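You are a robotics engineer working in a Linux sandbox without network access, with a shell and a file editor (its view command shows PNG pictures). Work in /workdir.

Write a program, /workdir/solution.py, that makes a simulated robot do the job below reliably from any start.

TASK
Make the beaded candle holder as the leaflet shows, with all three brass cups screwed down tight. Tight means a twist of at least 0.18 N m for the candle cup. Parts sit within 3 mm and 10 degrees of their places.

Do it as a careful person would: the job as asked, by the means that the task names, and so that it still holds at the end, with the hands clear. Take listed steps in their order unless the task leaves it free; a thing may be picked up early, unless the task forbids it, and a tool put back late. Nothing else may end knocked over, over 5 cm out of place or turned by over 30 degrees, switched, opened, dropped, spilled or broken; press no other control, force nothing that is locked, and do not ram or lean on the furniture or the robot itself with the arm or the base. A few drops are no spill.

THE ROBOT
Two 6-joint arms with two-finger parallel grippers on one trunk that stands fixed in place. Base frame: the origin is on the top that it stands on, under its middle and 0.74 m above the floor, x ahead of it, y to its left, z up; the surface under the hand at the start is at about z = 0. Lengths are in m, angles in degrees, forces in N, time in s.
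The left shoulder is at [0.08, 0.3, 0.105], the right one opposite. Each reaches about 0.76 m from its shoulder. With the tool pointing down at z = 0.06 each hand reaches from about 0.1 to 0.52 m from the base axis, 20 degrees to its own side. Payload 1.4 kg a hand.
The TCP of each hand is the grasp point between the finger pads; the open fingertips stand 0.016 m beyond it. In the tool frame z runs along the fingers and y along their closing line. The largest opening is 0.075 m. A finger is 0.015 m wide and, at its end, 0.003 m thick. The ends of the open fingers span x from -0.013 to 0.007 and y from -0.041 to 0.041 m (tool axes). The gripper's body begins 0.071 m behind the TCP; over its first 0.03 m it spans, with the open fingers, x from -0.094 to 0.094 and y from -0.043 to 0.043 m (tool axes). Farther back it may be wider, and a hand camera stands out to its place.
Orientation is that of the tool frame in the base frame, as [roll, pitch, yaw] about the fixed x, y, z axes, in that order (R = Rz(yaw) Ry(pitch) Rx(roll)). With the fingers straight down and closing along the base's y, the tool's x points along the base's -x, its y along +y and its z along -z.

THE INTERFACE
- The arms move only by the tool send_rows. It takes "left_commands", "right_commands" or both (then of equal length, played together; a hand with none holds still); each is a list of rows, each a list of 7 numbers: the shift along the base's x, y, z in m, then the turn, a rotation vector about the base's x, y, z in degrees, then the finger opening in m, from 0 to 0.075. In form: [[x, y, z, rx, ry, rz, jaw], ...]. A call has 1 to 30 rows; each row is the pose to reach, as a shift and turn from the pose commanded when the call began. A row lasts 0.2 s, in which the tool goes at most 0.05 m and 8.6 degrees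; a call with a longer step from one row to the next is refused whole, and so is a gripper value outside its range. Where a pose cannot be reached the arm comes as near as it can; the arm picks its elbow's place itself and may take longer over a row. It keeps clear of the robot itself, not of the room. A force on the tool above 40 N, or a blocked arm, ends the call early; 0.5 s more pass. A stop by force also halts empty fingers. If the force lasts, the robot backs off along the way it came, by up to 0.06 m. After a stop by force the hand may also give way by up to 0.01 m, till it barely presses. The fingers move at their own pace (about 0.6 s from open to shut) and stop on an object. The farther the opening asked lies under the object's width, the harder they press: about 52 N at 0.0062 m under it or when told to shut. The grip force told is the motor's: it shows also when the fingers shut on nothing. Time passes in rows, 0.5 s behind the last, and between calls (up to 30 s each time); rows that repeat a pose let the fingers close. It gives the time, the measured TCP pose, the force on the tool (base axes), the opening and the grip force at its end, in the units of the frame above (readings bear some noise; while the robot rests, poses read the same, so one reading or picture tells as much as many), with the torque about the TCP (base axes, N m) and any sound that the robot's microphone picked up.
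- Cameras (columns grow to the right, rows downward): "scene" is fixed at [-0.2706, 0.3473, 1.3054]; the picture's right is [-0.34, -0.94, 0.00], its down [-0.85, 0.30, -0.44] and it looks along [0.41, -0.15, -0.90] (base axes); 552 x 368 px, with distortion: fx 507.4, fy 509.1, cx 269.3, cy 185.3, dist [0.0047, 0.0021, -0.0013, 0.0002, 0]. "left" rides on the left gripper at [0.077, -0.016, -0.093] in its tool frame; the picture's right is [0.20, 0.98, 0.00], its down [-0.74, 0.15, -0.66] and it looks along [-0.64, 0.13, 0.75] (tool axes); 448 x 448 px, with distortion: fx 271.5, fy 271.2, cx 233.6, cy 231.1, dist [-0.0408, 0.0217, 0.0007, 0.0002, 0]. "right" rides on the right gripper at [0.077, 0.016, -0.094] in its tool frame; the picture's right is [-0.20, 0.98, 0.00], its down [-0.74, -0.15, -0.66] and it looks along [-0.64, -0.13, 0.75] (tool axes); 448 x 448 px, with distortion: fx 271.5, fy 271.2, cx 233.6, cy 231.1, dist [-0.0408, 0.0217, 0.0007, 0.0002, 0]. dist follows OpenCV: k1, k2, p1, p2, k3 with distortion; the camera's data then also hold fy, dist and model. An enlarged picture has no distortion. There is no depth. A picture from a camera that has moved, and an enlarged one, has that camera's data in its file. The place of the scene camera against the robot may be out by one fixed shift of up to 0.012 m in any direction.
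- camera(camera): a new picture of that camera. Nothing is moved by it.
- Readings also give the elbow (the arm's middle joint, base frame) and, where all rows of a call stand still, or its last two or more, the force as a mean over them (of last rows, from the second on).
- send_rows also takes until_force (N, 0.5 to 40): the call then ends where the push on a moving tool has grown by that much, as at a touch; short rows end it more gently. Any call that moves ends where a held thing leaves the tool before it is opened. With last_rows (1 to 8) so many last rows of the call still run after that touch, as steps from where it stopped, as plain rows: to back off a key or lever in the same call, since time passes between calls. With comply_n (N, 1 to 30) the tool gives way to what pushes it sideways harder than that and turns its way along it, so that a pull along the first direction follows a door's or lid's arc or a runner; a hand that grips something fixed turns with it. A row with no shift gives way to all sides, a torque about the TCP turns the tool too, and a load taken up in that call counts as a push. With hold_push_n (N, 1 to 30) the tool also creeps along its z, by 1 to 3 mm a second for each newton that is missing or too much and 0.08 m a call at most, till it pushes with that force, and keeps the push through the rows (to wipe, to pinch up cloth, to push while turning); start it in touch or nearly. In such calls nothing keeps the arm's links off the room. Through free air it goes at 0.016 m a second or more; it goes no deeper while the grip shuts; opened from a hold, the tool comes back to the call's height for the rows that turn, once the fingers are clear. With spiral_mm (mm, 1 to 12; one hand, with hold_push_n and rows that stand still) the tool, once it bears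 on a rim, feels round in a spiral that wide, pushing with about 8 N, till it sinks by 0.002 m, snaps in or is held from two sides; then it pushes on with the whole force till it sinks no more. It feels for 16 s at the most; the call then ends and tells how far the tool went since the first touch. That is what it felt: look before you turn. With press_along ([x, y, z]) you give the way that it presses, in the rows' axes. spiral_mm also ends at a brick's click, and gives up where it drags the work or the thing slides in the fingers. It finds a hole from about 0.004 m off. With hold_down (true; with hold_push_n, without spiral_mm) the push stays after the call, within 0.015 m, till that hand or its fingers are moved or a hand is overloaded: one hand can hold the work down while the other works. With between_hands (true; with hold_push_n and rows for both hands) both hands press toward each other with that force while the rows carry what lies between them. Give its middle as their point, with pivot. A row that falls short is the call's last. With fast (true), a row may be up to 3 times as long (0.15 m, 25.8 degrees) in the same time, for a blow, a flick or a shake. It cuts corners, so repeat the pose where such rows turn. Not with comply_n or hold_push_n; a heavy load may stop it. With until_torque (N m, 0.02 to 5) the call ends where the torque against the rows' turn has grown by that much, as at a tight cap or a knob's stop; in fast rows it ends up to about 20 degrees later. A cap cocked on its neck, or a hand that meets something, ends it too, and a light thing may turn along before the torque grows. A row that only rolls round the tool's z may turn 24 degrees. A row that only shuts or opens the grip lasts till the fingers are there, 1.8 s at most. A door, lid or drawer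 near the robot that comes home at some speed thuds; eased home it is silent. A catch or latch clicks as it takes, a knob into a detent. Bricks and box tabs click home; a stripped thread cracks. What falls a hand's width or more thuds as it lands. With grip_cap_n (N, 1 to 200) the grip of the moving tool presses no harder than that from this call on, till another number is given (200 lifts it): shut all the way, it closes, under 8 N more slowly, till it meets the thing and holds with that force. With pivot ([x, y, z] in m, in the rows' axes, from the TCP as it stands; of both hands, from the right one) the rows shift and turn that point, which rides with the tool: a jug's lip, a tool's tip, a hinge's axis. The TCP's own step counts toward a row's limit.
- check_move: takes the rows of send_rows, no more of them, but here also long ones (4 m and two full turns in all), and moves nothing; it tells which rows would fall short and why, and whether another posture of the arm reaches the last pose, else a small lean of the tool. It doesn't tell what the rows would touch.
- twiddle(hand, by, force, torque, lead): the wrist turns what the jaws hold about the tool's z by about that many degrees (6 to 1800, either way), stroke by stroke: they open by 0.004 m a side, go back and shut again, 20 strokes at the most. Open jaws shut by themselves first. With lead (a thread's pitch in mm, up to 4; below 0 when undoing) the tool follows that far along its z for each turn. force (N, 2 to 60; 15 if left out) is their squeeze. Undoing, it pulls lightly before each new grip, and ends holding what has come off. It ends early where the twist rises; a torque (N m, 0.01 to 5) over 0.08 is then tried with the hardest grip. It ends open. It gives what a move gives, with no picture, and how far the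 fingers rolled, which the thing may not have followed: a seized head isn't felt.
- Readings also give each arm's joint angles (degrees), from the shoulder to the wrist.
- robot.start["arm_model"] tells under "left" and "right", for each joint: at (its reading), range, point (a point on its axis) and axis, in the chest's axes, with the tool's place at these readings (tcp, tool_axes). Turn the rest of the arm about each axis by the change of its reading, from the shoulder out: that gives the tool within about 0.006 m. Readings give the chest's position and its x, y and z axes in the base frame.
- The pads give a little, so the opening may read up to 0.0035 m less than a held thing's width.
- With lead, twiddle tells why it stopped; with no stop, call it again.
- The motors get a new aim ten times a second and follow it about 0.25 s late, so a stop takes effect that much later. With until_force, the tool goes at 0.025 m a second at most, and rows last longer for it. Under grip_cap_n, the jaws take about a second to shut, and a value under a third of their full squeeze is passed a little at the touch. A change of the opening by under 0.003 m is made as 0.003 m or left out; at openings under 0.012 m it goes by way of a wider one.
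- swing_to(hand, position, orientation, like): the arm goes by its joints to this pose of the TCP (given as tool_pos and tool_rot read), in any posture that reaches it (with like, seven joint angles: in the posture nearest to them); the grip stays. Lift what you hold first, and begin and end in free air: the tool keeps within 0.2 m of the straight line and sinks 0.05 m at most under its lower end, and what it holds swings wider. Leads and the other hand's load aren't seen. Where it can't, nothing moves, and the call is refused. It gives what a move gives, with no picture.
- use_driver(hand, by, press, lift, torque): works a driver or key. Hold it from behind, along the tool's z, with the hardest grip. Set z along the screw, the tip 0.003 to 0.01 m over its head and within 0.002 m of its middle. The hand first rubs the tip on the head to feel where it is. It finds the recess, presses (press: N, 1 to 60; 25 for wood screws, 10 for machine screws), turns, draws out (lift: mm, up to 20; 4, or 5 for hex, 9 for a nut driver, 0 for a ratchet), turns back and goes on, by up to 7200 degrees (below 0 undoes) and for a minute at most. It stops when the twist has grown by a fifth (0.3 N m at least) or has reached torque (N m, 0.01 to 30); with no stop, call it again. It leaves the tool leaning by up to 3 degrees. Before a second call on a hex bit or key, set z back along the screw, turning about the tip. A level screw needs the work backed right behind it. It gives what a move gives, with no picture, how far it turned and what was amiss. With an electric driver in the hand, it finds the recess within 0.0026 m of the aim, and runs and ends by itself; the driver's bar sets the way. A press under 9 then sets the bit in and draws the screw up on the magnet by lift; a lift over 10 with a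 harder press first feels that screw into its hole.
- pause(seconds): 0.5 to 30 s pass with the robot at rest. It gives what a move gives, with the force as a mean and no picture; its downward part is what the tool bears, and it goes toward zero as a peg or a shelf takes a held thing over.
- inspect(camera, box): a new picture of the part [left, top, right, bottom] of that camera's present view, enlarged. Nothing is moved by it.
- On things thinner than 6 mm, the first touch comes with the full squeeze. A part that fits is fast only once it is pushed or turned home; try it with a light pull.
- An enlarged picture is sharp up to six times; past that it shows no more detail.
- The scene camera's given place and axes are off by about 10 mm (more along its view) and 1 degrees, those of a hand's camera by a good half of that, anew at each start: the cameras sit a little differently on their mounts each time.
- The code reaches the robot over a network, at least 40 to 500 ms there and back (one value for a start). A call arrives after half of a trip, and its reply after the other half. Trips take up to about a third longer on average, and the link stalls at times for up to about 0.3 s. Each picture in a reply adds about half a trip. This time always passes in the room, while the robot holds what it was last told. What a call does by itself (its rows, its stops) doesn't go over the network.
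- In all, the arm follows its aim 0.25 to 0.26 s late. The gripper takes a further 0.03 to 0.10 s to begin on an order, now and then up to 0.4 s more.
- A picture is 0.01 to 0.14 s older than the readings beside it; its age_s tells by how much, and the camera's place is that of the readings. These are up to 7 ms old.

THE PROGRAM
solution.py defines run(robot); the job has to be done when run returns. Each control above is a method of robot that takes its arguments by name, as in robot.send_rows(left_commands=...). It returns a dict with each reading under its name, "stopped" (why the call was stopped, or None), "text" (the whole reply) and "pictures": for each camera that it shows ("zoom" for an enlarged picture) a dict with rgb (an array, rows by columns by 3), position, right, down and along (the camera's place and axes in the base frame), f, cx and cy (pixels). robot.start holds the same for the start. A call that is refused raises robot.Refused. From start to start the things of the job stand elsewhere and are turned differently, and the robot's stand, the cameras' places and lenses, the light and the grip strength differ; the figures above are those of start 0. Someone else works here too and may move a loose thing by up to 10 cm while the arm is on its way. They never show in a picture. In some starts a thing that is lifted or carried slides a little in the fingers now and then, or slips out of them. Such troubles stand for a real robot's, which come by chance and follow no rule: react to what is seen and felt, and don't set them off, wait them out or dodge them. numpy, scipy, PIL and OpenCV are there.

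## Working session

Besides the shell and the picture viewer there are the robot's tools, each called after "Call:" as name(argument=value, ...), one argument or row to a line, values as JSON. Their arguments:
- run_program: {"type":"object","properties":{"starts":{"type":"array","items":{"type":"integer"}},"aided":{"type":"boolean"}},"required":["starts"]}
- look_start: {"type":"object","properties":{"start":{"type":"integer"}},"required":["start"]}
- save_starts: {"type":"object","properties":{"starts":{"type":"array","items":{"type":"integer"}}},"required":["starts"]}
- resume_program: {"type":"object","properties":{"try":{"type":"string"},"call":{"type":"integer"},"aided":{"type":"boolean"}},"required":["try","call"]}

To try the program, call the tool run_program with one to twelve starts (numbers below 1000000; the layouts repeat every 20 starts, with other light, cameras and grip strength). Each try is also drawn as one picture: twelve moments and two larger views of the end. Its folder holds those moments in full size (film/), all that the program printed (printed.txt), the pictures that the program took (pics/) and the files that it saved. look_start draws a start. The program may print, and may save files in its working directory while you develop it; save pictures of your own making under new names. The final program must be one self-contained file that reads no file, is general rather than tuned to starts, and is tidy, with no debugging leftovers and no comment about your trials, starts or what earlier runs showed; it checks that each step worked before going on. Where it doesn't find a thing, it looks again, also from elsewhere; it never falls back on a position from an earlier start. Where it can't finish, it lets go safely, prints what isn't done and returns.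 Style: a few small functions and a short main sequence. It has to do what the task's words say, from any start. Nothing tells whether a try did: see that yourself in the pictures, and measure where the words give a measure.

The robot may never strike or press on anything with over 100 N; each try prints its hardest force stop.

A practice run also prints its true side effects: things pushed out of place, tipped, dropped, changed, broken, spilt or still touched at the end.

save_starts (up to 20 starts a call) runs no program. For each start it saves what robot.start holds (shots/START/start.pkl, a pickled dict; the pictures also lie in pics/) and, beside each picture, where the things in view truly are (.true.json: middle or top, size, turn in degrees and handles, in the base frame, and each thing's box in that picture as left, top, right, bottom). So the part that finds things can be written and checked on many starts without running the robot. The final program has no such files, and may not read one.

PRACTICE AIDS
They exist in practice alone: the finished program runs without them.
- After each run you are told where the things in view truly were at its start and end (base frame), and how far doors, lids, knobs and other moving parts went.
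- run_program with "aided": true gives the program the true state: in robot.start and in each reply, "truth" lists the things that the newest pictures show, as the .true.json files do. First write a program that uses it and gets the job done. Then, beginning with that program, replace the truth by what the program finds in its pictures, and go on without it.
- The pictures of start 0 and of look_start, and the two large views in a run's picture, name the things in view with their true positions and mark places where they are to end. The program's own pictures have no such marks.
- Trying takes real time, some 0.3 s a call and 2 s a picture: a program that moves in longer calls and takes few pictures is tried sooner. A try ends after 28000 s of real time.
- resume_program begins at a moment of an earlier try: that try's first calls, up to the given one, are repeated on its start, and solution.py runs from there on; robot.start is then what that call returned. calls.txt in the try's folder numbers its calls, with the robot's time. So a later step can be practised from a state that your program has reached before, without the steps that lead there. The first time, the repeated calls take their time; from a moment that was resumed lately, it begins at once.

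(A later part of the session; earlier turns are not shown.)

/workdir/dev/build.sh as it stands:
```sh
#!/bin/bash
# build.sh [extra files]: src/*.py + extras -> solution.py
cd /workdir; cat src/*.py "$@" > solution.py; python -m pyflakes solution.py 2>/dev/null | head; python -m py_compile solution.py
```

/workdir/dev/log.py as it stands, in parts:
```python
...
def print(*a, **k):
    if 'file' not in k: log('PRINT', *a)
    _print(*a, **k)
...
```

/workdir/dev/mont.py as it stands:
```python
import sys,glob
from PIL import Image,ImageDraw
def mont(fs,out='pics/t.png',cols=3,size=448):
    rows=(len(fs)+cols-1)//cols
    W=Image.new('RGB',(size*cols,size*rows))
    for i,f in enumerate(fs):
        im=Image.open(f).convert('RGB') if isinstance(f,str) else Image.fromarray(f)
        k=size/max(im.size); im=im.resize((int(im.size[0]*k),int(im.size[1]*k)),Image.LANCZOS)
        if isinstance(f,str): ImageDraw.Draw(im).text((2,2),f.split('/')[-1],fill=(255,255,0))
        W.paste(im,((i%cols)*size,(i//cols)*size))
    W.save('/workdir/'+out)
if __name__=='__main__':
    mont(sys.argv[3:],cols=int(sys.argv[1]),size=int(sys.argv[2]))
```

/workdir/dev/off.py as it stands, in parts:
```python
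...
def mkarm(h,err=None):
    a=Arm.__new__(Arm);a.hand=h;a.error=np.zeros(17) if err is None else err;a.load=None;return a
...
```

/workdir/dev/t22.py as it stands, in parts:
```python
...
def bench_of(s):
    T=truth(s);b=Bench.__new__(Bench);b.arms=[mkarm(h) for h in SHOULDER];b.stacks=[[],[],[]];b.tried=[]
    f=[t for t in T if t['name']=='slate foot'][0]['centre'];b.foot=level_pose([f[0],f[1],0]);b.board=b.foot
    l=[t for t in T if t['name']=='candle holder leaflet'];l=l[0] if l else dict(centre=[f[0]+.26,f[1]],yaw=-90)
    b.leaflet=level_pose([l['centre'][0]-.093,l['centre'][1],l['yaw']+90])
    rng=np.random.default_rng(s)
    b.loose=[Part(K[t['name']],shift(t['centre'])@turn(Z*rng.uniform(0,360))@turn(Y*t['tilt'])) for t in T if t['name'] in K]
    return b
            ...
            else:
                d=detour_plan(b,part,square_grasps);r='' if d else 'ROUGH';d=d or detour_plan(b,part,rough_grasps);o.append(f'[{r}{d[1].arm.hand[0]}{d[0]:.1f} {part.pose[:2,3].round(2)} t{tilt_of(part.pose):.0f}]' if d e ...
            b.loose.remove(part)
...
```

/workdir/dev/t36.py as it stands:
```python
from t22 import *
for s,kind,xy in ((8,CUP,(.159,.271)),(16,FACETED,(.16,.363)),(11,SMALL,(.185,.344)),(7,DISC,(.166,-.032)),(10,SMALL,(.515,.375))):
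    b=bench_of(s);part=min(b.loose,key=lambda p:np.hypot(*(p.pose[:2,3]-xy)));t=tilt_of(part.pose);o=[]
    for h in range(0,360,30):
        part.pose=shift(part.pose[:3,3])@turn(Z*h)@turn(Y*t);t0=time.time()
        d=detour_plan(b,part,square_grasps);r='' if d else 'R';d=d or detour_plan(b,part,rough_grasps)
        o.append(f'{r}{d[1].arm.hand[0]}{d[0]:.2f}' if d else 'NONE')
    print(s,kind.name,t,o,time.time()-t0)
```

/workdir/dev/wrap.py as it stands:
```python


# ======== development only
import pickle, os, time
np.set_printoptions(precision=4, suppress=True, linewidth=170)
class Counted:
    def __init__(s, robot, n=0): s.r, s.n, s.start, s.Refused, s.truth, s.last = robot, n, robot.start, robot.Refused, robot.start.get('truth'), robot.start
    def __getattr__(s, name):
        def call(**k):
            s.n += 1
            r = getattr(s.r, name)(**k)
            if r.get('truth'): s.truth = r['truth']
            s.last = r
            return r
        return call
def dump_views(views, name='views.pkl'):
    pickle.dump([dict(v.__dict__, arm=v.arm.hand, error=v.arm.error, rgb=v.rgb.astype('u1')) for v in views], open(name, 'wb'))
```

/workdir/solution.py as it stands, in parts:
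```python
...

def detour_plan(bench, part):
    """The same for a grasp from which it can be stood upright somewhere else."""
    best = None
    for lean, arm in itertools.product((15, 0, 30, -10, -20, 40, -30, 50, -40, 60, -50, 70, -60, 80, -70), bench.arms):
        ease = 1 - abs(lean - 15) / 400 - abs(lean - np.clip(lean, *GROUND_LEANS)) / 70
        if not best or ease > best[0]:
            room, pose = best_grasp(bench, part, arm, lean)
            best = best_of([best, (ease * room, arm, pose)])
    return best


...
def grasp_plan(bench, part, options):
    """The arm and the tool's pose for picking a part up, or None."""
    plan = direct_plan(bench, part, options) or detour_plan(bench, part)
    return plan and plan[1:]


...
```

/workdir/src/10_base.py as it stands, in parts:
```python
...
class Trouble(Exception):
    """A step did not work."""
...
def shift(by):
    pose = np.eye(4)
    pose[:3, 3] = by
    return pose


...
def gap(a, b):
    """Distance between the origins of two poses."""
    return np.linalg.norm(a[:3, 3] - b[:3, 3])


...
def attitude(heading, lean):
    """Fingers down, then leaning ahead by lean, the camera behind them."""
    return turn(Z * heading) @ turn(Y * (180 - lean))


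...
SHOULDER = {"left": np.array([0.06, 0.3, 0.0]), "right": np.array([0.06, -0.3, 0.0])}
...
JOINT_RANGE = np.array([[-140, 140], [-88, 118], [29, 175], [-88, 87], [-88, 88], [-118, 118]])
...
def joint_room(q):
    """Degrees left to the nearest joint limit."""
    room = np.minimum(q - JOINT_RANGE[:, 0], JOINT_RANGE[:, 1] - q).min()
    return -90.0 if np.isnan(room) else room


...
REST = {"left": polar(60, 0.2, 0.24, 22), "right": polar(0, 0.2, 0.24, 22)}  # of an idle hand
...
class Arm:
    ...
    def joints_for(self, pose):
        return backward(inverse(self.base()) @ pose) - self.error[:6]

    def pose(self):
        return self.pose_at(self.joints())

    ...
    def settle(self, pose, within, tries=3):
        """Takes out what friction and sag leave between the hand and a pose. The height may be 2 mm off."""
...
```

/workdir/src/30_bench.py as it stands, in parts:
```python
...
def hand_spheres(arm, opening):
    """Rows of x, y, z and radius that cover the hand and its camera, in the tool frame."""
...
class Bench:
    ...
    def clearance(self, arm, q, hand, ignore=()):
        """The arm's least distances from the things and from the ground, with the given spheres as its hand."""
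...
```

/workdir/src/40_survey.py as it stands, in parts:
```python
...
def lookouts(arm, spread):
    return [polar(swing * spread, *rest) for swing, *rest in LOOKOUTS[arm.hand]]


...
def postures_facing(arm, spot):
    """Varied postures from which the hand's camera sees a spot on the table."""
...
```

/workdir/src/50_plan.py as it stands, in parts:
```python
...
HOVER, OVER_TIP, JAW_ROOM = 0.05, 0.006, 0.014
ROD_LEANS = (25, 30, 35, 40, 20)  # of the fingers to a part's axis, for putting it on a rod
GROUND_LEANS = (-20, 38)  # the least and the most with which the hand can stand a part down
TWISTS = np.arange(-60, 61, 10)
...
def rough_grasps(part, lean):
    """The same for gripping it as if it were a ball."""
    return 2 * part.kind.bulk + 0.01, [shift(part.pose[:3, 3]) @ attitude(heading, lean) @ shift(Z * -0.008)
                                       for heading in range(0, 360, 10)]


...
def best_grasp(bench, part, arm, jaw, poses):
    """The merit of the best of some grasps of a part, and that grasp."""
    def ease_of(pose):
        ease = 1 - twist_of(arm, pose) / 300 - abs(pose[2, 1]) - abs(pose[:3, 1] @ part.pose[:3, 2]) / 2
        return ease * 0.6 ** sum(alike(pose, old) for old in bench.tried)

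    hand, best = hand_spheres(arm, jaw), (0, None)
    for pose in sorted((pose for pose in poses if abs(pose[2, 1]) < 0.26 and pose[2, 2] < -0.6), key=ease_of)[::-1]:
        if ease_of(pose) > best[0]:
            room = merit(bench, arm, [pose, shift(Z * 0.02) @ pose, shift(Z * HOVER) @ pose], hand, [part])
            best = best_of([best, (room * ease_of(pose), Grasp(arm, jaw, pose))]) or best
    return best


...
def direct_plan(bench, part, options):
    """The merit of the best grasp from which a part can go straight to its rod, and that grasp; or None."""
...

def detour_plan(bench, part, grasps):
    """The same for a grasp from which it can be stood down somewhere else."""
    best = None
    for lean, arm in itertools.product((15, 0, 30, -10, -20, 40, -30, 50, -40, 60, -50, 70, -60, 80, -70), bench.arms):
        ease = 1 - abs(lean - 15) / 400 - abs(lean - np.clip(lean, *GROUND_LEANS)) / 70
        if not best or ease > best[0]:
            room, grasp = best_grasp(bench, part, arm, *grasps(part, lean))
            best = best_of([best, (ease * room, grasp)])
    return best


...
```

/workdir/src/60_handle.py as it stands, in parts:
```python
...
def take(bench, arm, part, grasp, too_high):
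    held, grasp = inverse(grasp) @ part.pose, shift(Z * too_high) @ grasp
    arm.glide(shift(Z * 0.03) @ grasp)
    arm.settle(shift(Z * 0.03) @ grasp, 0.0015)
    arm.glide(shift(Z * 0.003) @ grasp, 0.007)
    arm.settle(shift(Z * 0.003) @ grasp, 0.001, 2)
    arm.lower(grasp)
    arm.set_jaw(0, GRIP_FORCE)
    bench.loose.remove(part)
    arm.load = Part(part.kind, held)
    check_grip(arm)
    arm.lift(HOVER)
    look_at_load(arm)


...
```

```bash
cd /workdir && cat > dev/t37.py <<'E'
from t22 import *
b=bench_of(16);part=min(b.loose,key=lambda p:np.hypot(*(p.pose[:2,3]-(.16,.363))));a=b.arms[0]
print([(p.kind.name,p.pose[:2,3]) for p in b.loose if gap(p.pose,part.pose)<.15])
for lean in (-30,-20,-10,0,15,30):
    jaw,P=rough_grasps(part,lean);hand=hand_spheres(a,jaw);o=[]
    for h,p in zip(range(0,360,10),P):
        Q=[a.joints_for(shift(Z*z)@p) for z in (0,.02,.05)];r=min(map(joint_room,Q))
        if r>-6:
            C=np.array([b.clearance(a,q,hand,[part]) for q in Q])*1e3
            o.append('h%d j%.0f(%d) t%.0f g%.1f'%(h,r,np.argmin(np.min([np.minimum(q-JOINT_RANGE[:,0],JOINT_RANGE[:,1]-q) for q in Q],0)),C[:,0].min(),C[:,1].min()))
    print(lean,*o,sep=' | ')
E
cd dev; python t37.py
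```

```text
[('disc bead', array([0.151, 0.413])), ('faceted bead', array([0.16 , 0.363]))]
-30 | h0 j8(3) t-3 g-2.4 | h10 j7(3) t1 g-2.4 | h20 j7(3) t2 g-2.4 | h30 j7(3) t1 g-4.8 | h40 j7(3) t-3 g-5.1 | h50 j7(3) t-7 g-5.1 | h60 j7(3) t-8 g-5.7 | h70 j8(3) t-8 g-7.4 | h80 j9(3) t-8 g-7.4 | h90 j10(3) t-4 g-7.4 | h100 j11(3) t3 g-7.4 | h110 j11(3) t-3 g-7.2 | h120 j12(3) t-8 g-5.4 | h130 j12(3) t-8 g-4.4 | h140 j12(3) t-12 g-4.0 | h150 j12(3) t-20 g-1.4 | h160 j10(3) t-32 g-1.4 | h170 j8(3) t-45 g1.0 | h180 j4(3) t-62 g4.6 | h190 j-1(3) t-67 g1.0 | h230 j-3(3) t-71 g-4.4 | h240 j2(3) t-69 g-5.4 | h250 j7(3) t-52 g-7.2 | h260 j10(3) t-37 g-7.4 | h270 j11(3) t-25 g-7.4 | h280 j12(3) t-16 g-7.4 | h290 j12(3) t-7 g-7.4 | h300 j12(3) t-3 g-5.7 | h310 j12(3) t-3 g-5.1 | h320 j11(3) t-3 g-5.1 | h330 j10(3) t-3 g-4.8 | h340 j9(3) t-3 g-2.4 | h350 j8(3) t-3 g-2.4
-20 | h0 j11(3) t-7 g0.8 | h10 j11(3) t-11 g0.8 | h20 j11(3) t-11 g-2.4 | h30 j11(3) t-7 g-3.5 | h40 j11(3) t-3 g-3.5 | h50 j11(3) t-7 g-4.4 | h60 j11(3) t-7 g-6.5 | h70 j12(3) t-2 g-7.2 | h80 j12(3) t-1 g-7.2 | h90 j12(3) t-1 g-7.2 | h100 j13(3) t5 g-7.2 | h110 j13(3) t-1 g-6.6 | h120 j13(3) t-1 g-5.2 | h130 j13(3) t-6 g-5.2 | h140 j13(3) t-12 g-3.1 | h150 j12(3) t-20 g-3.1 | h160 j10(3) t-31 g-1.9 | h170 j8(3) t-45 g1.7 | h180 j6(3) t-60 g4.8 | h190 j4(3) t-69 g1.7 | h200 j-4(5) t-64 g-1.9 | h230 j3(3) t-70 g-5.2 | h240 j5(3) t-67 g-5.2 | h250 j7(3) t-52 g-6.6 | h260 j9(3) t-37 g-7.2 | h270 j11(3) t-25 g-7.2 | h280 j12(3) t-16 g-7.2 | h290 j13(3) t-9 g-7.2 | h300 j13(3) t-3 g-6.5 | h310 j13(3) t2 g-4.4 | h320 j13(3) t10 g-3.5 | h330 j13(3) t10 g-3.5 | h340 j12(3) t8 g-2.4 | h350 j12(3) t0 g0.8
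-10 | h0 j15(3) t-14 g3.9 | h10 j15(3) t-23 g0.6 | h20 j15(3) t-25 g-1.8 | h30 j15(3) t-21 g-1.8 | h40 j15(3) t-11 g-3.0 | h50 j15(3) t-4 g-5.5 | h60 j15(3) t-4 g-6.7 | h70 j15(3) t-1 g-6.7 | h80 j15(3) t3 g-6.7 | h90 j15(3) t6 g-6.7 | h100 j15(3) t6 g-6.7 | h110 j14(3) t0 g-6.1 | h120 j14(3) t-4 g-5.7 | h130 j13(3) t-8 g-4.7 | h140 j12(3) t-12 g-4.7 | h150 j11(3) t-20 g-4.0 | h160 j10(3) t-31 g-0.9 | h170 j9(3) t-45 g2.7 | h180 j5(5) t-62 g5.3 | h240 j-2(5) t-67 g-5.7 | h250 j8(3) t-52 g-6.1 | h260 j9(3) t-37 g-6.7 | h270 j11(3) t-25 g-6.7 | h280 j12(3) t-15 g-6.7 | h290 j13(3) t-9 g-6.7 | h300 j14(3) t-6 g-6.7 | h310 j14(3) t-2 g-5.5 | h320 j15(3) t4 g-3.0 | h330 j15(3) t11 g-1.8 | h340 j15(3) t6 g-1.8 | h350 j15(3) t-3 g0.6
0 | h0 j18(3) t-26 g4.3 | h10 j18(3) t-37 g0.1 | h20 j18(3) t-44 g0.0 | h30 j18(3) t-38 g-1.2 | h40 j18(3) t-28 g-4.1 | h50 j18(3) t-15 g-6.0 | h60 j18(3) t-0 g-6.0 | h70 j18(3) t1 g-6.0 | h80 j17(3) t5 g-6.0 | h90 j17(3) t7 g-6.0 | h100 j16(3) t1 g-6.0 | h110 j15(3) t-4 g-6.0 | h120 j14(3) t-7 g-6.0 | h130 j13(3) t-8 g-6.0 | h140 j11(3) t-12 g-5.6 | h150 j10(3) t-20 g-2.9 | h160 j9(3) t-31 g-0.0 | h170 j-1(5) t-45 g3.7 | h260 j6(5) t-37 g-6.0 | h270 j10(3) t-25 g-6.0 | h280 j11(3) t-15 g-6.0 | h290 j12(3) t-9 g-6.0 | h300 j13(3) t-7 g-6.0 | h310 j15(3) t-5 g-6.0 | h320 j15(3) t-2 g-4.1 | h330 j16(3) t4 g-1.2 | h340 j17(3) t2 g-0.0 | h350 j17(3) t-12 g0.1
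15 | h0 j21(3) t-33 g4.1 | h10 j22(2) t-52 g2.8 | h20 j21(2) t-73 g0.4 | h30 j21(2) t-66 g-2.8 | h40 j21(2) t-46 g-4.4 | h50 j22(2) t-26 g-4.4 | h60 j21(3) t-6 g-6.0 | h70 j20(3) t2 g-6.0 | h80 j19(3) t-4 g-7.5 | h90 j17(3) t-9 g-7.5 | h100 j15(3) t-10 g-7.5 | h110 j13(3) t-9 g-7.5 | h120 j11(3) t-7 g-7.5 | h130 j9(3) t-8 g-6.2 | h140 j7(3) t-12 g-3.9 | h150 j-2(5) t-18 g-1.7 | h280 j4(5) t-14 g-7.5 | h290 j8(3) t-9 g-6.0 | h300 j10(3) t-6 g-6.0 | h310 j12(3) t-8 g-4.4 | h320 j15(3) t-10 g-4.4 | h330 j16(3) t-10 g-2.8 | h340 j18(3) t-6 g0.4 | h350 j20(3) t-15 g2.8
30 | h0 j16(2) t-31 g3.6 | h10 j15(2) t-50 g2.7 | h20 j14(2) t-70 g-0.9 | h30 j14(2) t-65 g-2.4 | h40 j14(2) t-44 g-2.7 | h50 j15(2) t-24 g-5.2 | h60 j16(2) t-10 g-5.4 | h70 j17(2) t-17 g-6.6 | h80 j16(3) t-20 g-8.0 | h90 j13(3) t-20 g-8.4 | h100 j10(3) t-15 g-8.4 | h110 j8(3) t-9 g-8.0 | h120 j5(5) t-7 g-6.6 | h130 j-5(5) t-6 g-4.5 | h300 j0(5) t-6 g-5.4 | h310 j6(3) t-8 g-5.2 | h320 j9(3) t-12 g-2.7 | h330 j12(3) t-18 g-2.4 | h340 j15(3) t-21 g-0.9 | h350 j18(2) t-19 g2.7
```

```bash
cd /workdir && cat > dev/ed.py <<'E'
def sub(f,*pairs):
    s=open('/workdir/'+f).read()
    for a,b in zip(pairs[::2],pairs[1::2]):
        assert s.count(a)==1,(f,a,s.count(a))
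        s=s.replace(a,b)
    open('/workdir/'+f,'w').write(s)
E
cd dev; python - <<'E'
from ed import sub
sub('src/50_plan.py',
'''    return 2 * part.kind.bulk + 0.01, [shift(part.pose[:3, 3]) @ attitude(heading, lean) @ shift(Z * -0.008)
                                       for heading in range(0, 360, 10)]
''','''    return 2 * part.kind.bulk + 0.01, [shift(part.pose[:3, 3]) @ attitude(heading, lean) @ shift(Z * -back)
                                       for back in (0.008, 0.0115) for heading in range(0, 360, 10)]
''',
'''    for pose in sorted((pose for pose in poses if abs(pose[2, 1]) < 0.26 and pose[2, 2] < -0.6), key=ease_of)[::-1]:
''','''    poses = [pose for pose in poses if abs(pose[2, 1]) < 0.26 and pose[2, 2] < -0.6]
    for pose in sorted(poses, key=ease_of, reverse=True):
''',
'''def detour_plan(bench, part, grasps):''','''def detour_plan(bench, part):''',
'''    for lean, arm in itertools.product((15, 0, 30, -10, -20, 40, -30, 50, -40, 60, -50, 70, -60, 80, -70), bench.arms):
        ease = 1 - abs(lean - 15) / 400 - abs(lean - np.clip(lean, *GROUND_LEANS)) / 70
''','''    for (grasps, worth), lean, arm in itertools.product(((square_grasps, 1), (rough_grasps, 0.2)), DETOUR_LEANS, bench.arms):
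        ease = worth * (1 - abs(lean - 15) / 400 - abs(lean - np.clip(lean, *GROUND_LEANS)) / 70)
''',
'''GROUND_LEANS =''','''DETOUR_LEANS = (15, 0, 30, -10, -20, 40, -30, 50, -40, 60, -50, 70, -60, 80, -70)
GROUND_LEANS =''')
sub('src/60_handle.py','''    plan = direct_plan(bench, part, options) or detour_plan(bench, part, square_grasps) \\
        or detour_plan(bench, part, rough_grasps)
''','''    plan = direct_plan(bench, part, options) or detour_plan(bench, part)
''')
sub('dev/t22.py',"d=detour_plan(b,part,square_grasps);r='' if d else 'ROUGH';d=d or detour_plan(b,part,rough_grasps);","d=detour_plan(b,part);r='ROUGH' if d and d[1].jaw!=kind.grip_width+JAW_ROOM else '';")
sub('dev/t36.py',"d=detour_plan(b,part,square_grasps);r='' if d else 'R';d=d or detour_plan(b,part,rough_grasps)","d=detour_plan(b,part);r='R' if d and d[1].jaw!=kind.grip_width+JAW_ROOM else ''")
E
python t36.py; cat fast.py
```

```text
8 candle cup 56.0000000000773 ['l0.63', 'l0.63', 'l0.16', 'Rl0.09', 'Rl0.09', 'Rl0.11', 'Rl0.14', 'Rl0.16', 'Rl0.12', 'Rl0.09', 'l0.52', 'Rl0.11'] 0.9256527423858643
16 faceted bead 16.000000000399655 ['l0.10', 'Rl0.07', 'Rl0.07', 'Rl0.07', 'Rl0.07', 'l0.12', 'Rl0.07', 'l0.17', 'Rl0.07', 'Rl0.07', 'Rl0.07', 'Rl0.08'] 1.581754446029663
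11 small bead 74.00000000003287 ['Rl0.13', 'l0.69', 'l0.64', 'l0.70', 'l0.31', 'l0.16', 'Rl0.13', 'l0.20', 'l0.21', 'l0.18', 'l0.16', 'l0.23'] 0.1608731746673584
7 disc bead 41.00000000013183 ['l0.32', 'l0.22', 'l0.26', 'l0.41', 'l0.72', 'r0.47', 'r0.34', 'r0.32', 'l0.58', 'r0.49', 'r0.50', 'r0.41'] 0.19646596908569336
10 small bead 105.99999999996713 ['l0.23', 'l0.30', 'l0.18', 'l0.15', 'l0.18', 'Rl0.12', 'Rl0.13', 'l0.18', 'l0.16', 'l0.33', 'l0.57', 'l0.35'] 0.1194312572479248


_screw, _find, _run2 = screw_down, find_on_rod, run
def screw_down(bench, arm, rod, site):
    if rod == _T['rod']: return _screw(bench, arm, rod, site)
    s = Strokes(bench, arm, rod, site); log('  range', s.first - s.last); s.stroke()
def find_on_rod(bench, kind, rod):
    t = _find(bench, kind, rod)
    return t and (*t[:3], t[3] - 0.004 * (kind is CUP and rod != _T['rod']))
def run(robot):
    _T['rod'] = int(robot.start['pictures']['scene']['rgb'].sum()) % 3
    _run2(robot)
```

```bash
cd /workdir/dev; python - <<'E'
from ed import sub
sub('src/60_handle.py','''    arm.settle(shift(Z * 0.003) @ grasp, 0.001, 2)
''','''    if (arm.pose() - grasp)[2, 3] > 0.01:
        raise Trouble("something is in the way of the fingers")
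    arm.settle(shift(Z * 0.003) @ grasp, 0.001, 2)
''')
E
cd /workdir; dev/build.sh dev/wrap.py dev/log.py; python - <<'E'
import sys
sys.path.insert(0,'/workdir/dev')
from off import *
for h in SHOULDER:
    a=mkarm(h);print([round(joint_room(q),1) for q in lookouts(a,.8)],REST[h],len(list(postures_facing(a,np.array([.355,.135,.03])))))
E
```

```text
[np.float64(2.1), np.float64(2.1), np.float64(2.1), np.float64(2.1), np.float64(1.8), np.float64(1.8), np.float64(1.8), np.float64(1.8), np.float64(1.8)] [ 60.     -19.4918  93.4616  84.0302   0.       0.    ] 4
[np.float64(2.1), np.float64(2.1), np.float64(2.1), np.float64(1.8), np.float64(1.8), np.float64(1.8)] [  0.     -19.4918  93.4616  84.0302   0.       0.    ] 6
```

Call:
run_program(
  starts=[8,16,10,11,20,21,26,12,15,17,18,19],
  aided=true,
)

```text
start 8: the program ran to its end; ended at 2383 s after 1136 calls; force stops 0; side effects: none; picture: runs/030_start8/film.png
truly, at the start (base frame, m): large bead middle [0.478, -0.088, 0.017], turned -72.0 degrees; small bead middle [0.423, 0.367, 0.023], turned 82.0 degrees; large bead middle [0.317, 0.527, 0.017], turned 140.0 degrees; disc bead middle [0.274, -0.121, 0.02], turned -87.0 degrees; round bead middle [0.232, 0.464, 0.025], turned -83.0 degrees; large bead middle [0.436, -0.155, 0.017], turned -47.0 degrees; round bead middle [0.267, 0.02, 0.025], turned 85.0 degrees; disc bead middle [0.165, 0.533, 0.008], turned -76.0 degrees; faceted bead middle [0.24, 0.532, 0.012], turned 118.0 degrees; small bead middle [0.308, -0.169, 0.011], turned -65.0 degrees; candle cup middle [0.159, 0.271, 0.021], turned -79.0 degrees; candle cup middle [0.118, 0.44, 0.018], turned -107.0 degrees; candle cup middle [0.221, 0.14, 0.03], turned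 71.0 degrees; slate foot middle [0.305, 0.185, 0.086], turned -90.0 degrees; candle holder leaflet middle [0.572, 0.251, 0.133], turned -88.0 degrees; candle board middle [0.305, 0.185, 0.006], turned -90.0 degrees
truly, at the end (base frame, m): large bead middle [0.304, 0.095, 0.048], turned -47.0 degrees; large bead middle [0.305, 0.275, 0.048], turned 97.0 degrees; disc bead middle [0.304, 0.186, 0.073], turned -45.0 degrees; round bead middle [0.304, 0.186, 0.094], turned -154.0 degrees; large bead middle [0.304, 0.185, 0.048], turned -13.0 degrees; round bead middle [0.303, 0.095, 0.078], turned 77.0 degrees; disc bead middle [0.303, 0.095, 0.099], turned 174.0 degrees; faceted bead middle [0.303, 0.096, 0.119], turned 19.0 degrees; small bead middle [0.303, 0.095, 0.141], turned -39.0 degrees; candle cup middle [0.303, 0.095, 0.17], turned -152.0 degrees; candle cup middle [0.306, 0.275, 0.104], turned 129.0 degrees; candle cup middle [0.304, 0.185, 0.125], turned 49.0 degrees; polish bottle middle [0.195, -0.46, 0.041], turned -90.0 degrees; care kit leaflet middle [0.414, -0.515, 0.133], turned -90.0 degrees; oil vial middle [0.095, -0.495, 0.034], turned -90.0 degrees; slate foot middle [0.304, 0.185, 0.086], turned -91.0 degrees
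Trouble: the large bead is not where it was
Trouble: something is in the way of the fingers
Trouble: something is in the way of the fingers
Trouble: something is in the way of the fingers
Trouble: something is in the way of the fingers

start 16: the program ran to its end; ended at 1765 s after 816 calls; force stops 0; side effects: none; picture: runs/030_start16/film.png
truly, at the start (base frame, m): large bead middle [0.407, -0.055, 0.029], turned 158.0 degrees; small bead middle [0.399, 0.383, 0.023], turned -117.0 degrees; large bead middle [0.193, 0.556, 0.017], turned -180.0 degrees; disc bead middle [0.223, 0.055, 0.02], turned 8.0 degrees; round bead middle [0.213, 0.134, 0.025], turned 179.0 degrees; large bead middle [0.146, -0.005, 0.017], turned 66.0 degrees; round bead middle [0.334, -0.15, 0.013], turned -175.0 degrees; disc bead middle [0.151, 0.413, 0.008], turned 175.0 degrees; faceted bead middle [0.16, 0.363, 0.014], turned -19.0 degrees; small bead middle [0.254, 0.006, 0.023], turned 58.0 degrees; candle cup middle [0.413, 0.284, 0.03], turned 114.0 degrees; candle cup middle [0.213, 0.185, 0.03], turned 90.0 degrees; candle cup middle [0.391, 0.041, 0.03], turned -22.0 degrees; slate foot middle [0.305, 0.185, 0.086], turned -90.0 degrees; candle board middle [0.305, 0.185, 0.006], turned -90.0 degrees; candle holder leaflet middle [0.577, 0.212, 0.133], turned -90.0 degrees
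truly, at the end (base frame, m): large bead middle [0.304, 0.184, 0.048], turned -167.0 degrees; large bead middle [0.305, 0.274, 0.048], turned 114.0 degrees; disc bead middle [0.304, 0.184, 0.073], turned 21.0 degrees; round bead middle [0.304, 0.184, 0.094], turned -123.0 degrees; large bead middle [0.303, 0.094, 0.048], turned 140.0 degrees; round bead middle [0.304, 0.094, 0.078], turned -160.0 degrees; disc bead middle [0.303, 0.095, 0.099], turned 170.0 degrees; faceted bead middle [0.303, 0.094, 0.119], turned -69.0 degrees; small bead middle [0.304, 0.094, 0.141], turned 56.0 degrees; candle cup middle [0.304, 0.094, 0.17], turned 107.0 degrees; candle cup middle [0.305, 0.274, 0.104], turned 83.0 degrees; candle cup middle [0.304, 0.184, 0.125], turned -59.0 degrees; polish bottle middle [0.195, -0.46, 0.041], turned -90.0 degrees; care kit leaflet middle [0.414, -0.515, 0.133], turned -90.0 degrees; oil vial middle [0.095, -0.495, 0.034], turned -90.0 degrees; slate foot middle [0.304, 0.184, 0.086], turned -90.0 degrees
Trouble: the large bead is not where it was

start 10: the program ran to its end; ended at 1607 s after 819 calls; force stops 0; side effects: none; picture: runs/030_start10/film.png
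truly, at the start (base frame, m): large bead middle [0.418, -0.28, 0.017], turned 104.0 degrees; small bead middle [0.515, 0.375, 0.012], turned 102.0 degrees; large bead middle [0.403, 0.346, 0.029], turned -179.0 degrees; disc bead middle [0.165, -0.112, 0.008], turned -63.0 degrees; round bead middle [0.184, 0.332, 0.013], turned 75.0 degrees; large bead middle [0.3, -0.212, 0.017], turned -68.0 degrees; round bead middle [0.461, -0.147, 0.025], turned -173.0 degrees; disc bead middle [0.403, 0.412, 0.02], turned -105.0 degrees; faceted bead middle [0.351, 0.435, 0.024], turned -178.0 degrees; small bead middle [0.23, -0.219, 0.011], turned -127.0 degrees; candle cup middle [0.188, 0.244, 0.018], turned -5.0 degrees; candle cup middle [0.335, 0.317, 0.03], turned 47.0 degrees; candle cup middle [0.304, -0.115, 0.03], turned 71.0 degrees; slate foot middle [0.355, 0.135, 0.086], turned -90.0 degrees; candle board middle [0.355, 0.135, 0.006], turned -90.0 degrees; candle holder leaflet middle [0.603, 0.098, 0.133], turned -91.0 degrees
truly, at the end (base frame, m): large bead middle [0.353, 0.045, 0.048], turned -170.0 degrees; large bead middle [0.355, 0.225, 0.048], turned 127.0 degrees; disc bead middle [0.353, 0.046, 0.099], turned -26.0 degrees; round bead middle [0.354, 0.135, 0.094], turned -7.0 degrees; large bead middle [0.354, 0.135, 0.048], turned -21.0 degrees; round bead middle [0.353, 0.044, 0.078], turned -143.0 degrees; disc bead middle [0.354, 0.136, 0.073], turned -141.0 degrees; faceted bead middle [0.353, 0.046, 0.119], turned 118.0 degrees; small bead middle [0.353, 0.045, 0.141], turned -88.0 degrees; candle cup middle [0.353, 0.045, 0.17], turned -117.0 degrees; candle cup middle [0.355, 0.225, 0.104], turned 7.0 degrees; candle cup middle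 [0.354, 0.135, 0.125], turned 85.0 degrees; polish bottle middle [0.245, -0.51, 0.041], turned -90.0 degrees; oil vial middle [0.145, -0.545, 0.034], turned -90.0 degrees; care kit leaflet middle [0.464, -0.565, 0.133], turned -90.0 degrees
Trouble: the candle cup is not in the fingers

start 11: the program ran to its end; ended at 1579 s after 802 calls; force stops 0; side effects: none; picture: runs/030_start11/film.png
truly, at the start (base frame, m): large bead middle [0.543, -0.196, 0.018], turned -32.0 degrees; small bead middle [0.185, 0.344, 0.012], turned -42.0 degrees; large bead middle [0.274, 0.288, 0.029], turned 122.0 degrees; disc bead middle [0.381, -0.196, 0.008], turned 46.0 degrees; round bead middle [0.438, 0.417, 0.025], turned -67.0 degrees; large bead middle [0.399, -0.049, 0.029], turned -89.0 degrees; disc bead middle [0.457, 0.242, 0.02], turned -45.0 degrees; faceted bead middle [0.183, 0.227, 0.012], turned -17.0 degrees; small bead middle [0.467, -0.031, 0.023], turned 140.0 degrees; candle cup middle [0.335, 0.437, 0.03], turned -5.0 degrees; candle cup middle [0.326, -0.112, 0.03], turned -107.0 degrees; candle cup middle [0.253, -0.168, 0.03], turned -29.0 degrees; slate foot middle [0.355, 0.135, 0.086], turned -90.0 degrees; candle board middle [0.355, 0.135, 0.006], turned -90.0 degrees; candle holder leaflet middle [0.614, 0.149, 0.133], turned -91.0 degrees; polish bottle middle [0.245, -0.51, 0.041], turned -90.0 degrees
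truly, at the end (base frame, m): large bead middle [0.353, 0.045, 0.048], turned -118.0 degrees; small bead middle [0.354, 0.046, 0.141], turned 143.0 degrees; large bead middle [0.358, 0.225, 0.048], turned 87.0 degrees; disc bead middle [0.353, 0.045, 0.099], turned 35.0 degrees; round bead middle [0.355, 0.135, 0.094], turned -114.0 degrees; large bead middle [0.355, 0.135, 0.048], turned -60.0 degrees; round bead middle [0.353, 0.045, 0.078], turned 63.0 degrees; disc bead middle [0.355, 0.135, 0.073], turned -31.0 degrees; faceted bead middle [0.353, 0.045, 0.119], turned -60.0 degrees; small bead middle [0.357, 0.225, 0.075], turned 128.0 degrees; candle cup middle [0.358, 0.225, 0.104], turned -63.0 degrees; candle cup middle [0.356, 0.135, 0.125], turned -91.0 degrees; candle cup middle [0.354, 0.045, 0.17], turned -24.0 degrees; polish bottle middle [0.245, -0.51, 0.041], turned -90.0 degrees; oil vial middle [0.145, -0.545, 0.034], turned -90.0 degrees; care kit leaflet middle [0.464, -0.565, 0.133], turned -90.0 degrees

start 20: the program ran to its end; ended at 1622 s after 895 calls; force stops 0; side effects: none; picture: runs/030_start20/film.png
truly, at the start (base frame, m): large bead middle [0.399, -0.076, 0.029], turned 160.0 degrees; disc bead middle [0.381, 0.068, 0.02], turned -86.0 degrees; round bead middle [0.232, 0.053, 0.025], turned -120.0 degrees; large bead middle [0.114, -0.025, 0.017], turned 179.0 degrees; round bead middle [0.153, 0.03, 0.013], turned -104.0 degrees; disc bead middle [0.267, 0.385, 0.02], turned 167.0 degrees; faceted bead middle [0.197, 0.408, 0.024], turned 139.0 degrees; small bead middle [0.199, -0.166, 0.011], turned -147.0 degrees; candle cup middle [0.157, 0.198, 0.019], turned 54.0 degrees; candle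 cup middle [0.395, 0.36, 0.03], turned -18.0 degrees; candle cup middle [0.139, -0.104, 0.018], turned -100.0 degrees; slate foot middle [0.305, 0.185, 0.086], turned -90.0 degrees; candle holder leaflet middle [0.565, 0.222, 0.133], turned -93.0 degrees; candle board middle [0.305, 0.185, 0.006], turned -90.0 degrees; care kit leaflet middle [0.414, -0.515, 0.133], turned -90.0 degrees
truly, at the end (base frame, m): large bead middle [0.305, 0.185, 0.048], turned -167.0 degrees; small bead middle [0.305, 0.095, 0.141], turned -85.0 degrees; large bead middle [0.307, 0.275, 0.048], turned -153.0 degrees; disc bead middle [0.305, 0.095, 0.099], turned -127.0 degrees; round bead middle [0.305, 0.096, 0.078], turned -95.0 degrees; large bead middle [0.305, 0.095, 0.048], turned 97.0 degrees; round bead middle [0.305, 0.185, 0.094], turned -99.0 degrees; disc bead middle [0.305, 0.186, 0.073], turned 119.0 degrees; faceted bead middle [0.305, 0.095, 0.119], turned 37.0 degrees; small bead middle [0.306, 0.276, 0.075], turned -77.0 degrees; candle cup middle [0.306, 0.095, 0.17], turned -3.0 degrees; candle cup middle [0.306, 0.275, 0.104], turned -40.0 degrees; candle cup middle [0.306, 0.185, 0.125], turned -68.0 degrees; care kit leaflet middle [0.414, -0.515, 0.133], turned -90.0 degrees; slate foot middle [0.306, 0.185, 0.086], turned -90.0 degrees; candle board middle [0.305, 0.185, 0.006], turned -90.0 degrees
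Trouble: the large bead is not where it was

start 21: the program ran to its end; ended at 1752 s after 852 calls; force stops 0; side effects: none; picture: runs/030_start21/film.png
truly, at the start (base frame, m): large bead middle [0.464, -0.117, 0.029], turned 96.0 degrees; small bead middle [0.298, 0.412, 0.023], turned -131.0 degrees; large bead middle [0.334, 0.325, 0.029], turned 81.0 degrees; disc bead middle [0.201, -0.06, 0.008], turned -71.0 degrees; round bead middle [0.209, 0.301, 0.013], turned -44.0 degrees; large bead middle [0.525, -0.112, 0.017], turned 2.0 degrees; round bead middle [0.18, -0.17, 0.013], turned 54.0 degrees; disc bead middle [0.434, 0.409, 0.02], turned 71.0 degrees; small bead middle [0.349, -0.162, 0.023], turned -117.0 degrees; candle cup middle [0.462, 0.325, 0.03], turned 100.0 degrees; candle cup middle [0.442, -0.011, 0.03], turned -155.0 degrees; candle cup middle [0.23, 0.052, 0.03], turned -38.0 degrees; slate foot middle [0.355, 0.135, 0.086], turned -90.0 degrees; candle board middle [0.355, 0.135, 0.006], turned -90.0 degrees; candle holder leaflet middle [0.617, 0.144, 0.133], turned -93.0 degrees; care kit leaflet middle [0.464, -0.565, 0.133], turned -90.0 degrees
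truly, at the end (base frame, m): large bead middle [0.356, 0.135, 0.048], turned 116.0 degrees; small bead middle [0.356, 0.225, 0.075], turned -168.0 degrees; large bead middle [0.356, 0.224, 0.048], turned 57.0 degrees; disc bead middle [0.355, 0.044, 0.099], turned -60.0 degrees; round bead middle [0.355, 0.134, 0.094], turned -72.0 degrees; large bead middle [0.356, 0.045, 0.048], turned -4.0 degrees; round bead middle [0.355, 0.044, 0.078], turned 105.0 degrees; disc bead middle [0.356, 0.135, 0.073], turned 28.0 degrees; faceted bead middle [0.355, 0.044, 0.119], turned -132.0 degrees; small bead middle [0.355, 0.044, 0.141], turned -91.0 degrees; candle cup middle [0.356, 0.224, 0.104], turned 0.0 degrees; candle cup middle [0.356, 0.044, 0.17], turned -166.0 degrees; candle cup middle [0.356, 0.134, 0.125], turned -34.0 degrees; polish bottle middle [0.245, -0.51, 0.041], turned -90.0 degrees; care kit leaflet middle [0.464, -0.565, 0.133], turned -90.0 degrees; slate foot middle [0.356, 0.134, 0.086], turned -90.0 degrees
Trouble: something is in the way of the fingers

start 26: the program ran to its end; ended at 1510 s after 809 calls; force stops 0; side effects: none; picture: runs/030_start26/film.png
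truly, at the start (base frame, m): large bead middle [0.231, -0.008, 0.029], turned 60.0 degrees; small bead middle [0.154, 0.565, 0.011], turned -131.0 degrees; large bead middle [0.333, 0.44, 0.029], turned 177.0 degrees; disc bead middle [0.316, -0.122, 0.008], turned -58.0 degrees; round bead middle [0.139, 0.138, 0.013], turned -8.0 degrees; large bead middle [0.504, -0.167, 0.017], turned -5.0 degrees; round bead middle [0.194, 0.101, 0.025], turned 68.0 degrees; disc bead middle [0.335, 0.577, 0.008], turned -179.0 degrees; faceted bead middle [0.15, 0.419, 0.012], turned -134.0 degrees; small bead middle [0.234, 0.17, 0.023], turned -112.0 degrees; candle cup middle [0.394, 0.35, 0.03], turned -146.0 degrees; candle cup middle [0.306, 0.026, 0.03], turned -152.0 degrees; candle cup middle [0.396, 0.064, 0.03], turned 24.0 degrees; slate foot middle [0.305, 0.235, 0.086], turned -90.0 degrees; candle board middle [0.305, 0.235, 0.006], turned -90.0 degrees; polish bottle middle [0.195, -0.41, 0.041], turned -90.0 degrees
truly, at the end (base frame, m): large bead middle [0.304, 0.235, 0.048], turned 111.0 degrees; large bead middle [0.304, 0.325, 0.048], turned 152.0 degrees; disc bead middle [0.304, 0.235, 0.073], turned -15.0 degrees; round bead middle [0.304, 0.235, 0.094], turned 10.0 degrees; large bead middle [0.304, 0.145, 0.048], turned 60.0 degrees; round bead middle [0.304, 0.144, 0.078], turned 87.0 degrees; disc bead middle [0.304, 0.145, 0.099], turned 104.0 degrees; faceted bead middle [0.304, 0.145, 0.119], turned -176.0 degrees; small bead middle [0.304, 0.145, 0.141], turned -145.0 degrees; candle cup middle [0.305, 0.324, 0.104], turned -131.0 degrees; candle cup middle [0.304, 0.234, 0.125], turned -129.0 degrees; candle cup middle [0.304,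 0.144, 0.17], turned -13.0 degrees; polish bottle middle [0.195, -0.41, 0.041], turned -90.0 degrees; care kit leaflet middle [0.414, -0.465, 0.133], turned -90.0 degrees; slate foot middle [0.304, 0.234, 0.086], turned -90.0 degrees; candle board middle [0.305, 0.235, 0.006], turned -90.0 degrees
Trouble: the disc bead is not where it was

start 12: the program ran to its end; ended at 1457 s after 755 calls; force stops 0; side effects: none; picture: runs/030_start12/film.png
truly, at the start (base frame, m): large bead middle [0.392, -0.05, 0.029], turned 156.0 degrees; small bead middle [0.293, 0.285, 0.023], turned 103.0 degrees; large bead middle [0.384, 0.222, 0.029], turned 86.0 degrees; disc bead middle [0.455, -0.208, 0.008], turned -116.0 degrees; round bead middle [0.276, 0.417, 0.013], turned 51.0 degrees; large bead middle [0.271, -0.275, 0.017], turned 30.0 degrees; round bead middle [0.153, -0.037, 0.013], turned 119.0 degrees; disc bead middle [0.407, 0.32, 0.02], turned 5.0 degrees; faceted bead middle [0.156, 0.108, 0.012], turned -62.0 degrees; small bead middle [0.218, -0.145, 0.023], turned 138.0 degrees; candle cup middle [0.384, 0.381, 0.03], turned 101.0 degrees; candle cup middle [0.343, 0.284, 0.03], turned 90.0 degrees; candle cup middle [0.144, 0.231, 0.018], turned 37.0 degrees; candle holder leaflet middle [0.561, 0.149, 0.133], turned -91.0 degrees; slate foot middle [0.305, 0.085, 0.086], turned -90.0 degrees; candle board middle [0.305, 0.085, 0.006], turned -90.0 degrees
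truly, at the end (base frame, m): large bead middle [0.305, 0.085, 0.048], turned 174.0 degrees; small bead middle [0.304, -0.006, 0.141], turned 50.0 degrees; large bead middle [0.305, 0.174, 0.048], turned 78.0 degrees; disc bead middle [0.304, 0.084, 0.073], turned -74.0 degrees; large bead middle [0.304, -0.005, 0.048], turned 71.0 degrees; round bead middle [0.304, -0.006, 0.078], turned 140.0 degrees; disc bead middle [0.304, -0.005, 0.099], turned 21.0 degrees; faceted bead middle [0.304, -0.005, 0.119], turned -102.0 degrees; candle cup middle [0.305, 0.174, 0.104], turned 33.0 degrees; candle cup middle [0.305, 0.084, 0.125], turned 28.0 degrees; candle cup middle [0.305, -0.006, 0.17], turned -125.0 degrees; polish bottle middle [0.195, -0.56, 0.041], turned -90.0 degrees; care kit leaflet middle [0.414, -0.615, 0.133], turned -90.0 degrees; oil vial middle [0.095, -0.595, 0.034], turned -90.0 degrees; slate foot middle [0.305, 0.084, 0.086], turned -90.0 degrees

start 15: the program ran to its end; ended at 1830 s after 892 calls; force stops 0; side effects: none; picture: runs/030_start15/film.png
truly, at the start (base frame, m): large bead middle [0.142, -0.191, 0.017], turned -6.0 degrees; small bead middle [0.161, 0.136, 0.011], turned 105.0 degrees; large bead middle [0.288, 0.285, 0.029], turned -156.0 degrees; disc bead middle [0.156, 0.003, 0.008], turned 52.0 degrees; round bead middle [0.235, 0.41, 0.013], turned -90.0 degrees; large bead middle [0.232, -0.251, 0.017], turned 94.0 degrees; round bead middle [0.209, -0.121, 0.025], turned 159.0 degrees; disc bead middle [0.211, 0.068, 0.02], turned 30.0 degrees; faceted bead middle [0.378, 0.186, 0.024], turned 12.0 degrees; small bead middle [0.372, -0.084, 0.023], turned -102.0 degrees; candle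 cup middle [0.148, 0.288, 0.018], turned -118.0 degrees; candle cup middle [0.228, -0.019, 0.03], turned -180.0 degrees; candle cup middle [0.37, -0.241, 0.018], turned -8.0 degrees; slate foot middle [0.305, 0.085, 0.086], turned -90.0 degrees; candle board middle [0.305, 0.085, 0.006], turned -90.0 degrees; candle holder leaflet middle [0.562, 0.042, 0.133], turned -92.0 degrees
truly, at the end (base frame, m): large bead middle [0.306, -0.006, 0.048], turned -1.0 degrees; large bead middle [0.305, 0.173, 0.048], turned 176.0 degrees; disc bead middle [0.304, -0.007, 0.099], turned -56.0 degrees; round bead middle [0.305, 0.084, 0.094], turned 159.0 degrees; large bead middle [0.305, 0.084, 0.048], turned 94.0 degrees; round bead middle [0.304, -0.007, 0.078], turned 177.0 degrees; disc bead middle [0.305, 0.084, 0.073], turned 42.0 degrees; faceted bead middle [0.304, -0.006, 0.119], turned -53.0 degrees; small bead middle [0.304, -0.007, 0.141], turned -85.0 degrees; candle cup middle [0.305, -0.006, 0.17], turned 171.0 degrees; candle cup middle [0.305, 0.174, 0.104], turned 125.0 degrees; candle cup middle [0.305, 0.084, 0.125], turned 51.0 degrees; polish bottle middle [0.195, -0.56, 0.041], turned -90.0 degrees; care kit leaflet middle [0.414, -0.615, 0.133], turned -90.0 degrees; slate foot middle [0.305, 0.084, 0.086], turned -90.0 degrees
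Trouble: the candle cup is not in the fingers

start 17: the program ran to its end; ended at 1597 s after 809 calls; force stops 0; side effects: none; picture: runs/030_start17/film.png
truly, at the start (base frame, m): large bead middle [0.238, -0.203, 0.017], turned 63.0 degrees; small bead middle [0.393, 0.42, 0.023], turned 42.0 degrees; large bead middle [0.363, 0.324, 0.029], turned -144.0 degrees; disc bead middle [0.436, -0.222, 0.008], turned 129.0 degrees; round bead middle [0.185, 0.214, 0.014], turned 90.0 degrees; large bead middle [0.168, -0.088, 0.017], turned -14.0 degrees; round bead middle [0.463, -0.009, 0.025], turned -133.0 degrees; disc bead middle [0.361, 0.49, 0.008], turned 48.0 degrees; small bead middle [0.259, 0.242, 0.023], turned 134.0 degrees; candle cup middle [0.187, 0.381, 0.018], turned -8.0 degrees; candle cup middle [0.192, -0.003, 0.018], turned -51.0 degrees; candle cup middle [0.236, 0.094, 0.03], turned -143.0 degrees; slate foot middle [0.355, 0.135, 0.086], turned -90.0 degrees; candle board middle [0.355, 0.135, 0.006], turned -90.0 degrees; candle holder leaflet middle [0.626, 0.148, 0.133], turned -90.0 degrees; care kit leaflet middle [0.464, -0.565, 0.133], turned -90.0 degrees
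truly, at the end (base frame, m): large bead middle [0.355, 0.044, 0.048], turned 121.0 degrees; large bead middle [0.356, 0.225, 0.048], turned -163.0 degrees; disc bead middle [0.355, 0.044, 0.099], turned 158.0 degrees; round bead middle [0.354, 0.134, 0.094], turned 91.0 degrees; large bead middle [0.355, 0.134, 0.048], turned -16.0 degrees; round bead middle [0.354, 0.044, 0.078], turned -125.0 degrees; disc bead middle [0.355, 0.135, 0.073], turned -11.0 degrees; faceted bead middle [0.355, 0.045, 0.119], turned -124.0 degrees; small bead middle [0.355, 0.045, 0.141], turned 103.0 degrees; candle cup middle [0.355, 0.044, 0.17], turned -135.0 degrees; candle cup middle [0.355, 0.134, 0.125], turned -34.0 degrees; candle cup middle [0.355, 0.224, 0.104], turned -122.0 degrees; polish bottle middle [0.245, -0.51, 0.041], turned -90.0 degrees; care kit leaflet middle [0.464, -0.565, 0.133], turned -90.0 degrees
Trouble: the large bead is not where it was

start 18: the program ran to its end; ended at 1408 s after 753 calls; force stops 0; side effects: none; picture: runs/030_start18/film.png
truly, at the start (base frame, m): large bead middle [0.415, -0.067, 0.029], turned 97.0 degrees; small bead middle [0.209, 0.34, 0.011], turned 66.0 degrees; large bead middle [0.449, 0.373, 0.029], turned 69.0 degrees; disc bead middle [0.217, -0.203, 0.008], turned 115.0 degrees; round bead middle [0.43, 0.287, 0.025], turned 17.0 degrees; large bead middle [0.381, -0.154, 0.029], turned 148.0 degrees; round bead middle [0.295, -0.2, 0.013], turned -113.0 degrees; disc bead middle [0.381, 0.431, 0.02], turned 77.0 degrees; faceted bead middle [0.465, 0.43, 0.024], turned -99.0 degrees; small bead middle [0.456, -0.221, 0.011], turned 71.0 degrees; candle cup middle [0.203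, 0.228, 0.018], turned -83.0 degrees; candle cup middle [0.198, -0.01, 0.018], turned -87.0 degrees; candle cup middle [0.248, 0.157, 0.03], turned 133.0 degrees; slate foot middle [0.355, 0.135, 0.086], turned -90.0 degrees; candle board middle [0.355, 0.135, 0.006], turned -90.0 degrees; candle holder leaflet middle [0.614, 0.112, 0.133], turned -93.0 degrees
truly, at the end (base frame, m): large bead middle [0.356, 0.135, 0.048], turned 123.0 degrees; large bead middle [0.356, 0.225, 0.048], turned 13.0 degrees; disc bead middle [0.356, 0.044, 0.099], turned 158.0 degrees; round bead middle [0.355, 0.136, 0.094], turned -4.0 degrees; large bead middle [0.356, 0.045, 0.048], turned 168.0 degrees; round bead middle [0.356, 0.045, 0.078], turned -107.0 degrees; disc bead middle [0.355, 0.136, 0.073], turned 25.0 degrees; faceted bead middle [0.355, 0.044, 0.119], turned -158.0 degrees; small bead middle [0.355, 0.044, 0.141], turned 109.0 degrees; candle cup middle [0.355, 0.045, 0.17], turned -152.0 degrees; candle cup middle [0.356, 0.135, 0.125], turned -72.0 degrees; candle cup middle [0.356, 0.225, 0.104], turned 140.0 degrees; polish bottle middle [0.245, -0.51, 0.041], turned -90.0 degrees; oil vial middle [0.145, -0.545, 0.034], turned -90.0 degrees; care kit leaflet middle [0.464, -0.565, 0.133], turned -90.0 degrees; slate foot middle [0.356, 0.135, 0.086], turned -90.0 degrees

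start 19: the program ran to its end; ended at 1685 s after 808 calls; force stops 0; side effects: none; picture: runs/030_start19/film.png
truly, at the start (base frame, m): large bead middle [0.336, -0.238, 0.017], turned -99.0 degrees; small bead middle [0.299, 0.522, 0.011], turned -126.0 degrees; large bead middle [0.476, 0.431, 0.029], turned -13.0 degrees; disc bead middle [0.274, 0.06, 0.02], turned 113.0 degrees; round bead middle [0.184, 0.415, 0.013], turned -46.0 degrees; large bead middle [0.191, -0.127, 0.017], turned -62.0 degrees; round bead middle [0.419, -0.168, 0.013], turned -19.0 degrees; disc bead middle [0.213, 0.51, 0.008], turned 117.0 degrees; faceted bead middle [0.419, 0.453, 0.024], turned 39.0 degrees; candle cup middle [0.211, 0.304, 0.018], turned -67.0 degrees; candle cup middle [0.413, -0.012, 0.03], turned 105.0 degrees; candle cup middle [0.452, 0.09, 0.03], turned -102.0 degrees; slate foot middle [0.355, 0.185, 0.086], turned -90.0 degrees; candle board middle [0.355, 0.185, 0.006], turned -90.0 degrees; candle holder leaflet middle [0.61, 0.17, 0.133], turned -91.0 degrees; polish bottle middle [0.245, -0.46, 0.041], turned -90.0 degrees
truly, at the end (base frame, m): large bead middle [0.355, 0.094, 0.048], turned -59.0 degrees; large bead middle [0.356, 0.274, 0.048], turned -38.0 degrees; disc bead middle [0.354, 0.184, 0.073], turned 99.0 degrees; round bead middle [0.354, 0.184, 0.094], turned -145.0 degrees; large bead middle [0.354, 0.184, 0.048], turned -10.0 degrees; round bead middle [0.354, 0.093, 0.078], turned 18.0 degrees; disc bead middle [0.354, 0.094, 0.099], turned 12.0 degrees; faceted bead middle [0.354, 0.095, 0.119], turned -17.0 degrees; small bead middle [0.354, 0.094, 0.141], turned -142.0 degrees; candle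 cup middle [0.355, 0.094, 0.17], turned -60.0 degrees; candle cup middle [0.355, 0.274, 0.104], turned 122.0 degrees; candle cup middle [0.355, 0.184, 0.125], turned -166.0 degrees; polish bottle middle [0.245, -0.46, 0.041], turned -90.0 degrees; oil vial middle [0.145, -0.495, 0.034], turned -90.0 degrees; care kit leaflet middle [0.464, -0.515, 0.133], turned -90.0 degrees; slate foot middle [0.355, 0.184, 0.086], turned -90.0 degrees
Trouble: the small bead is not where it was
```

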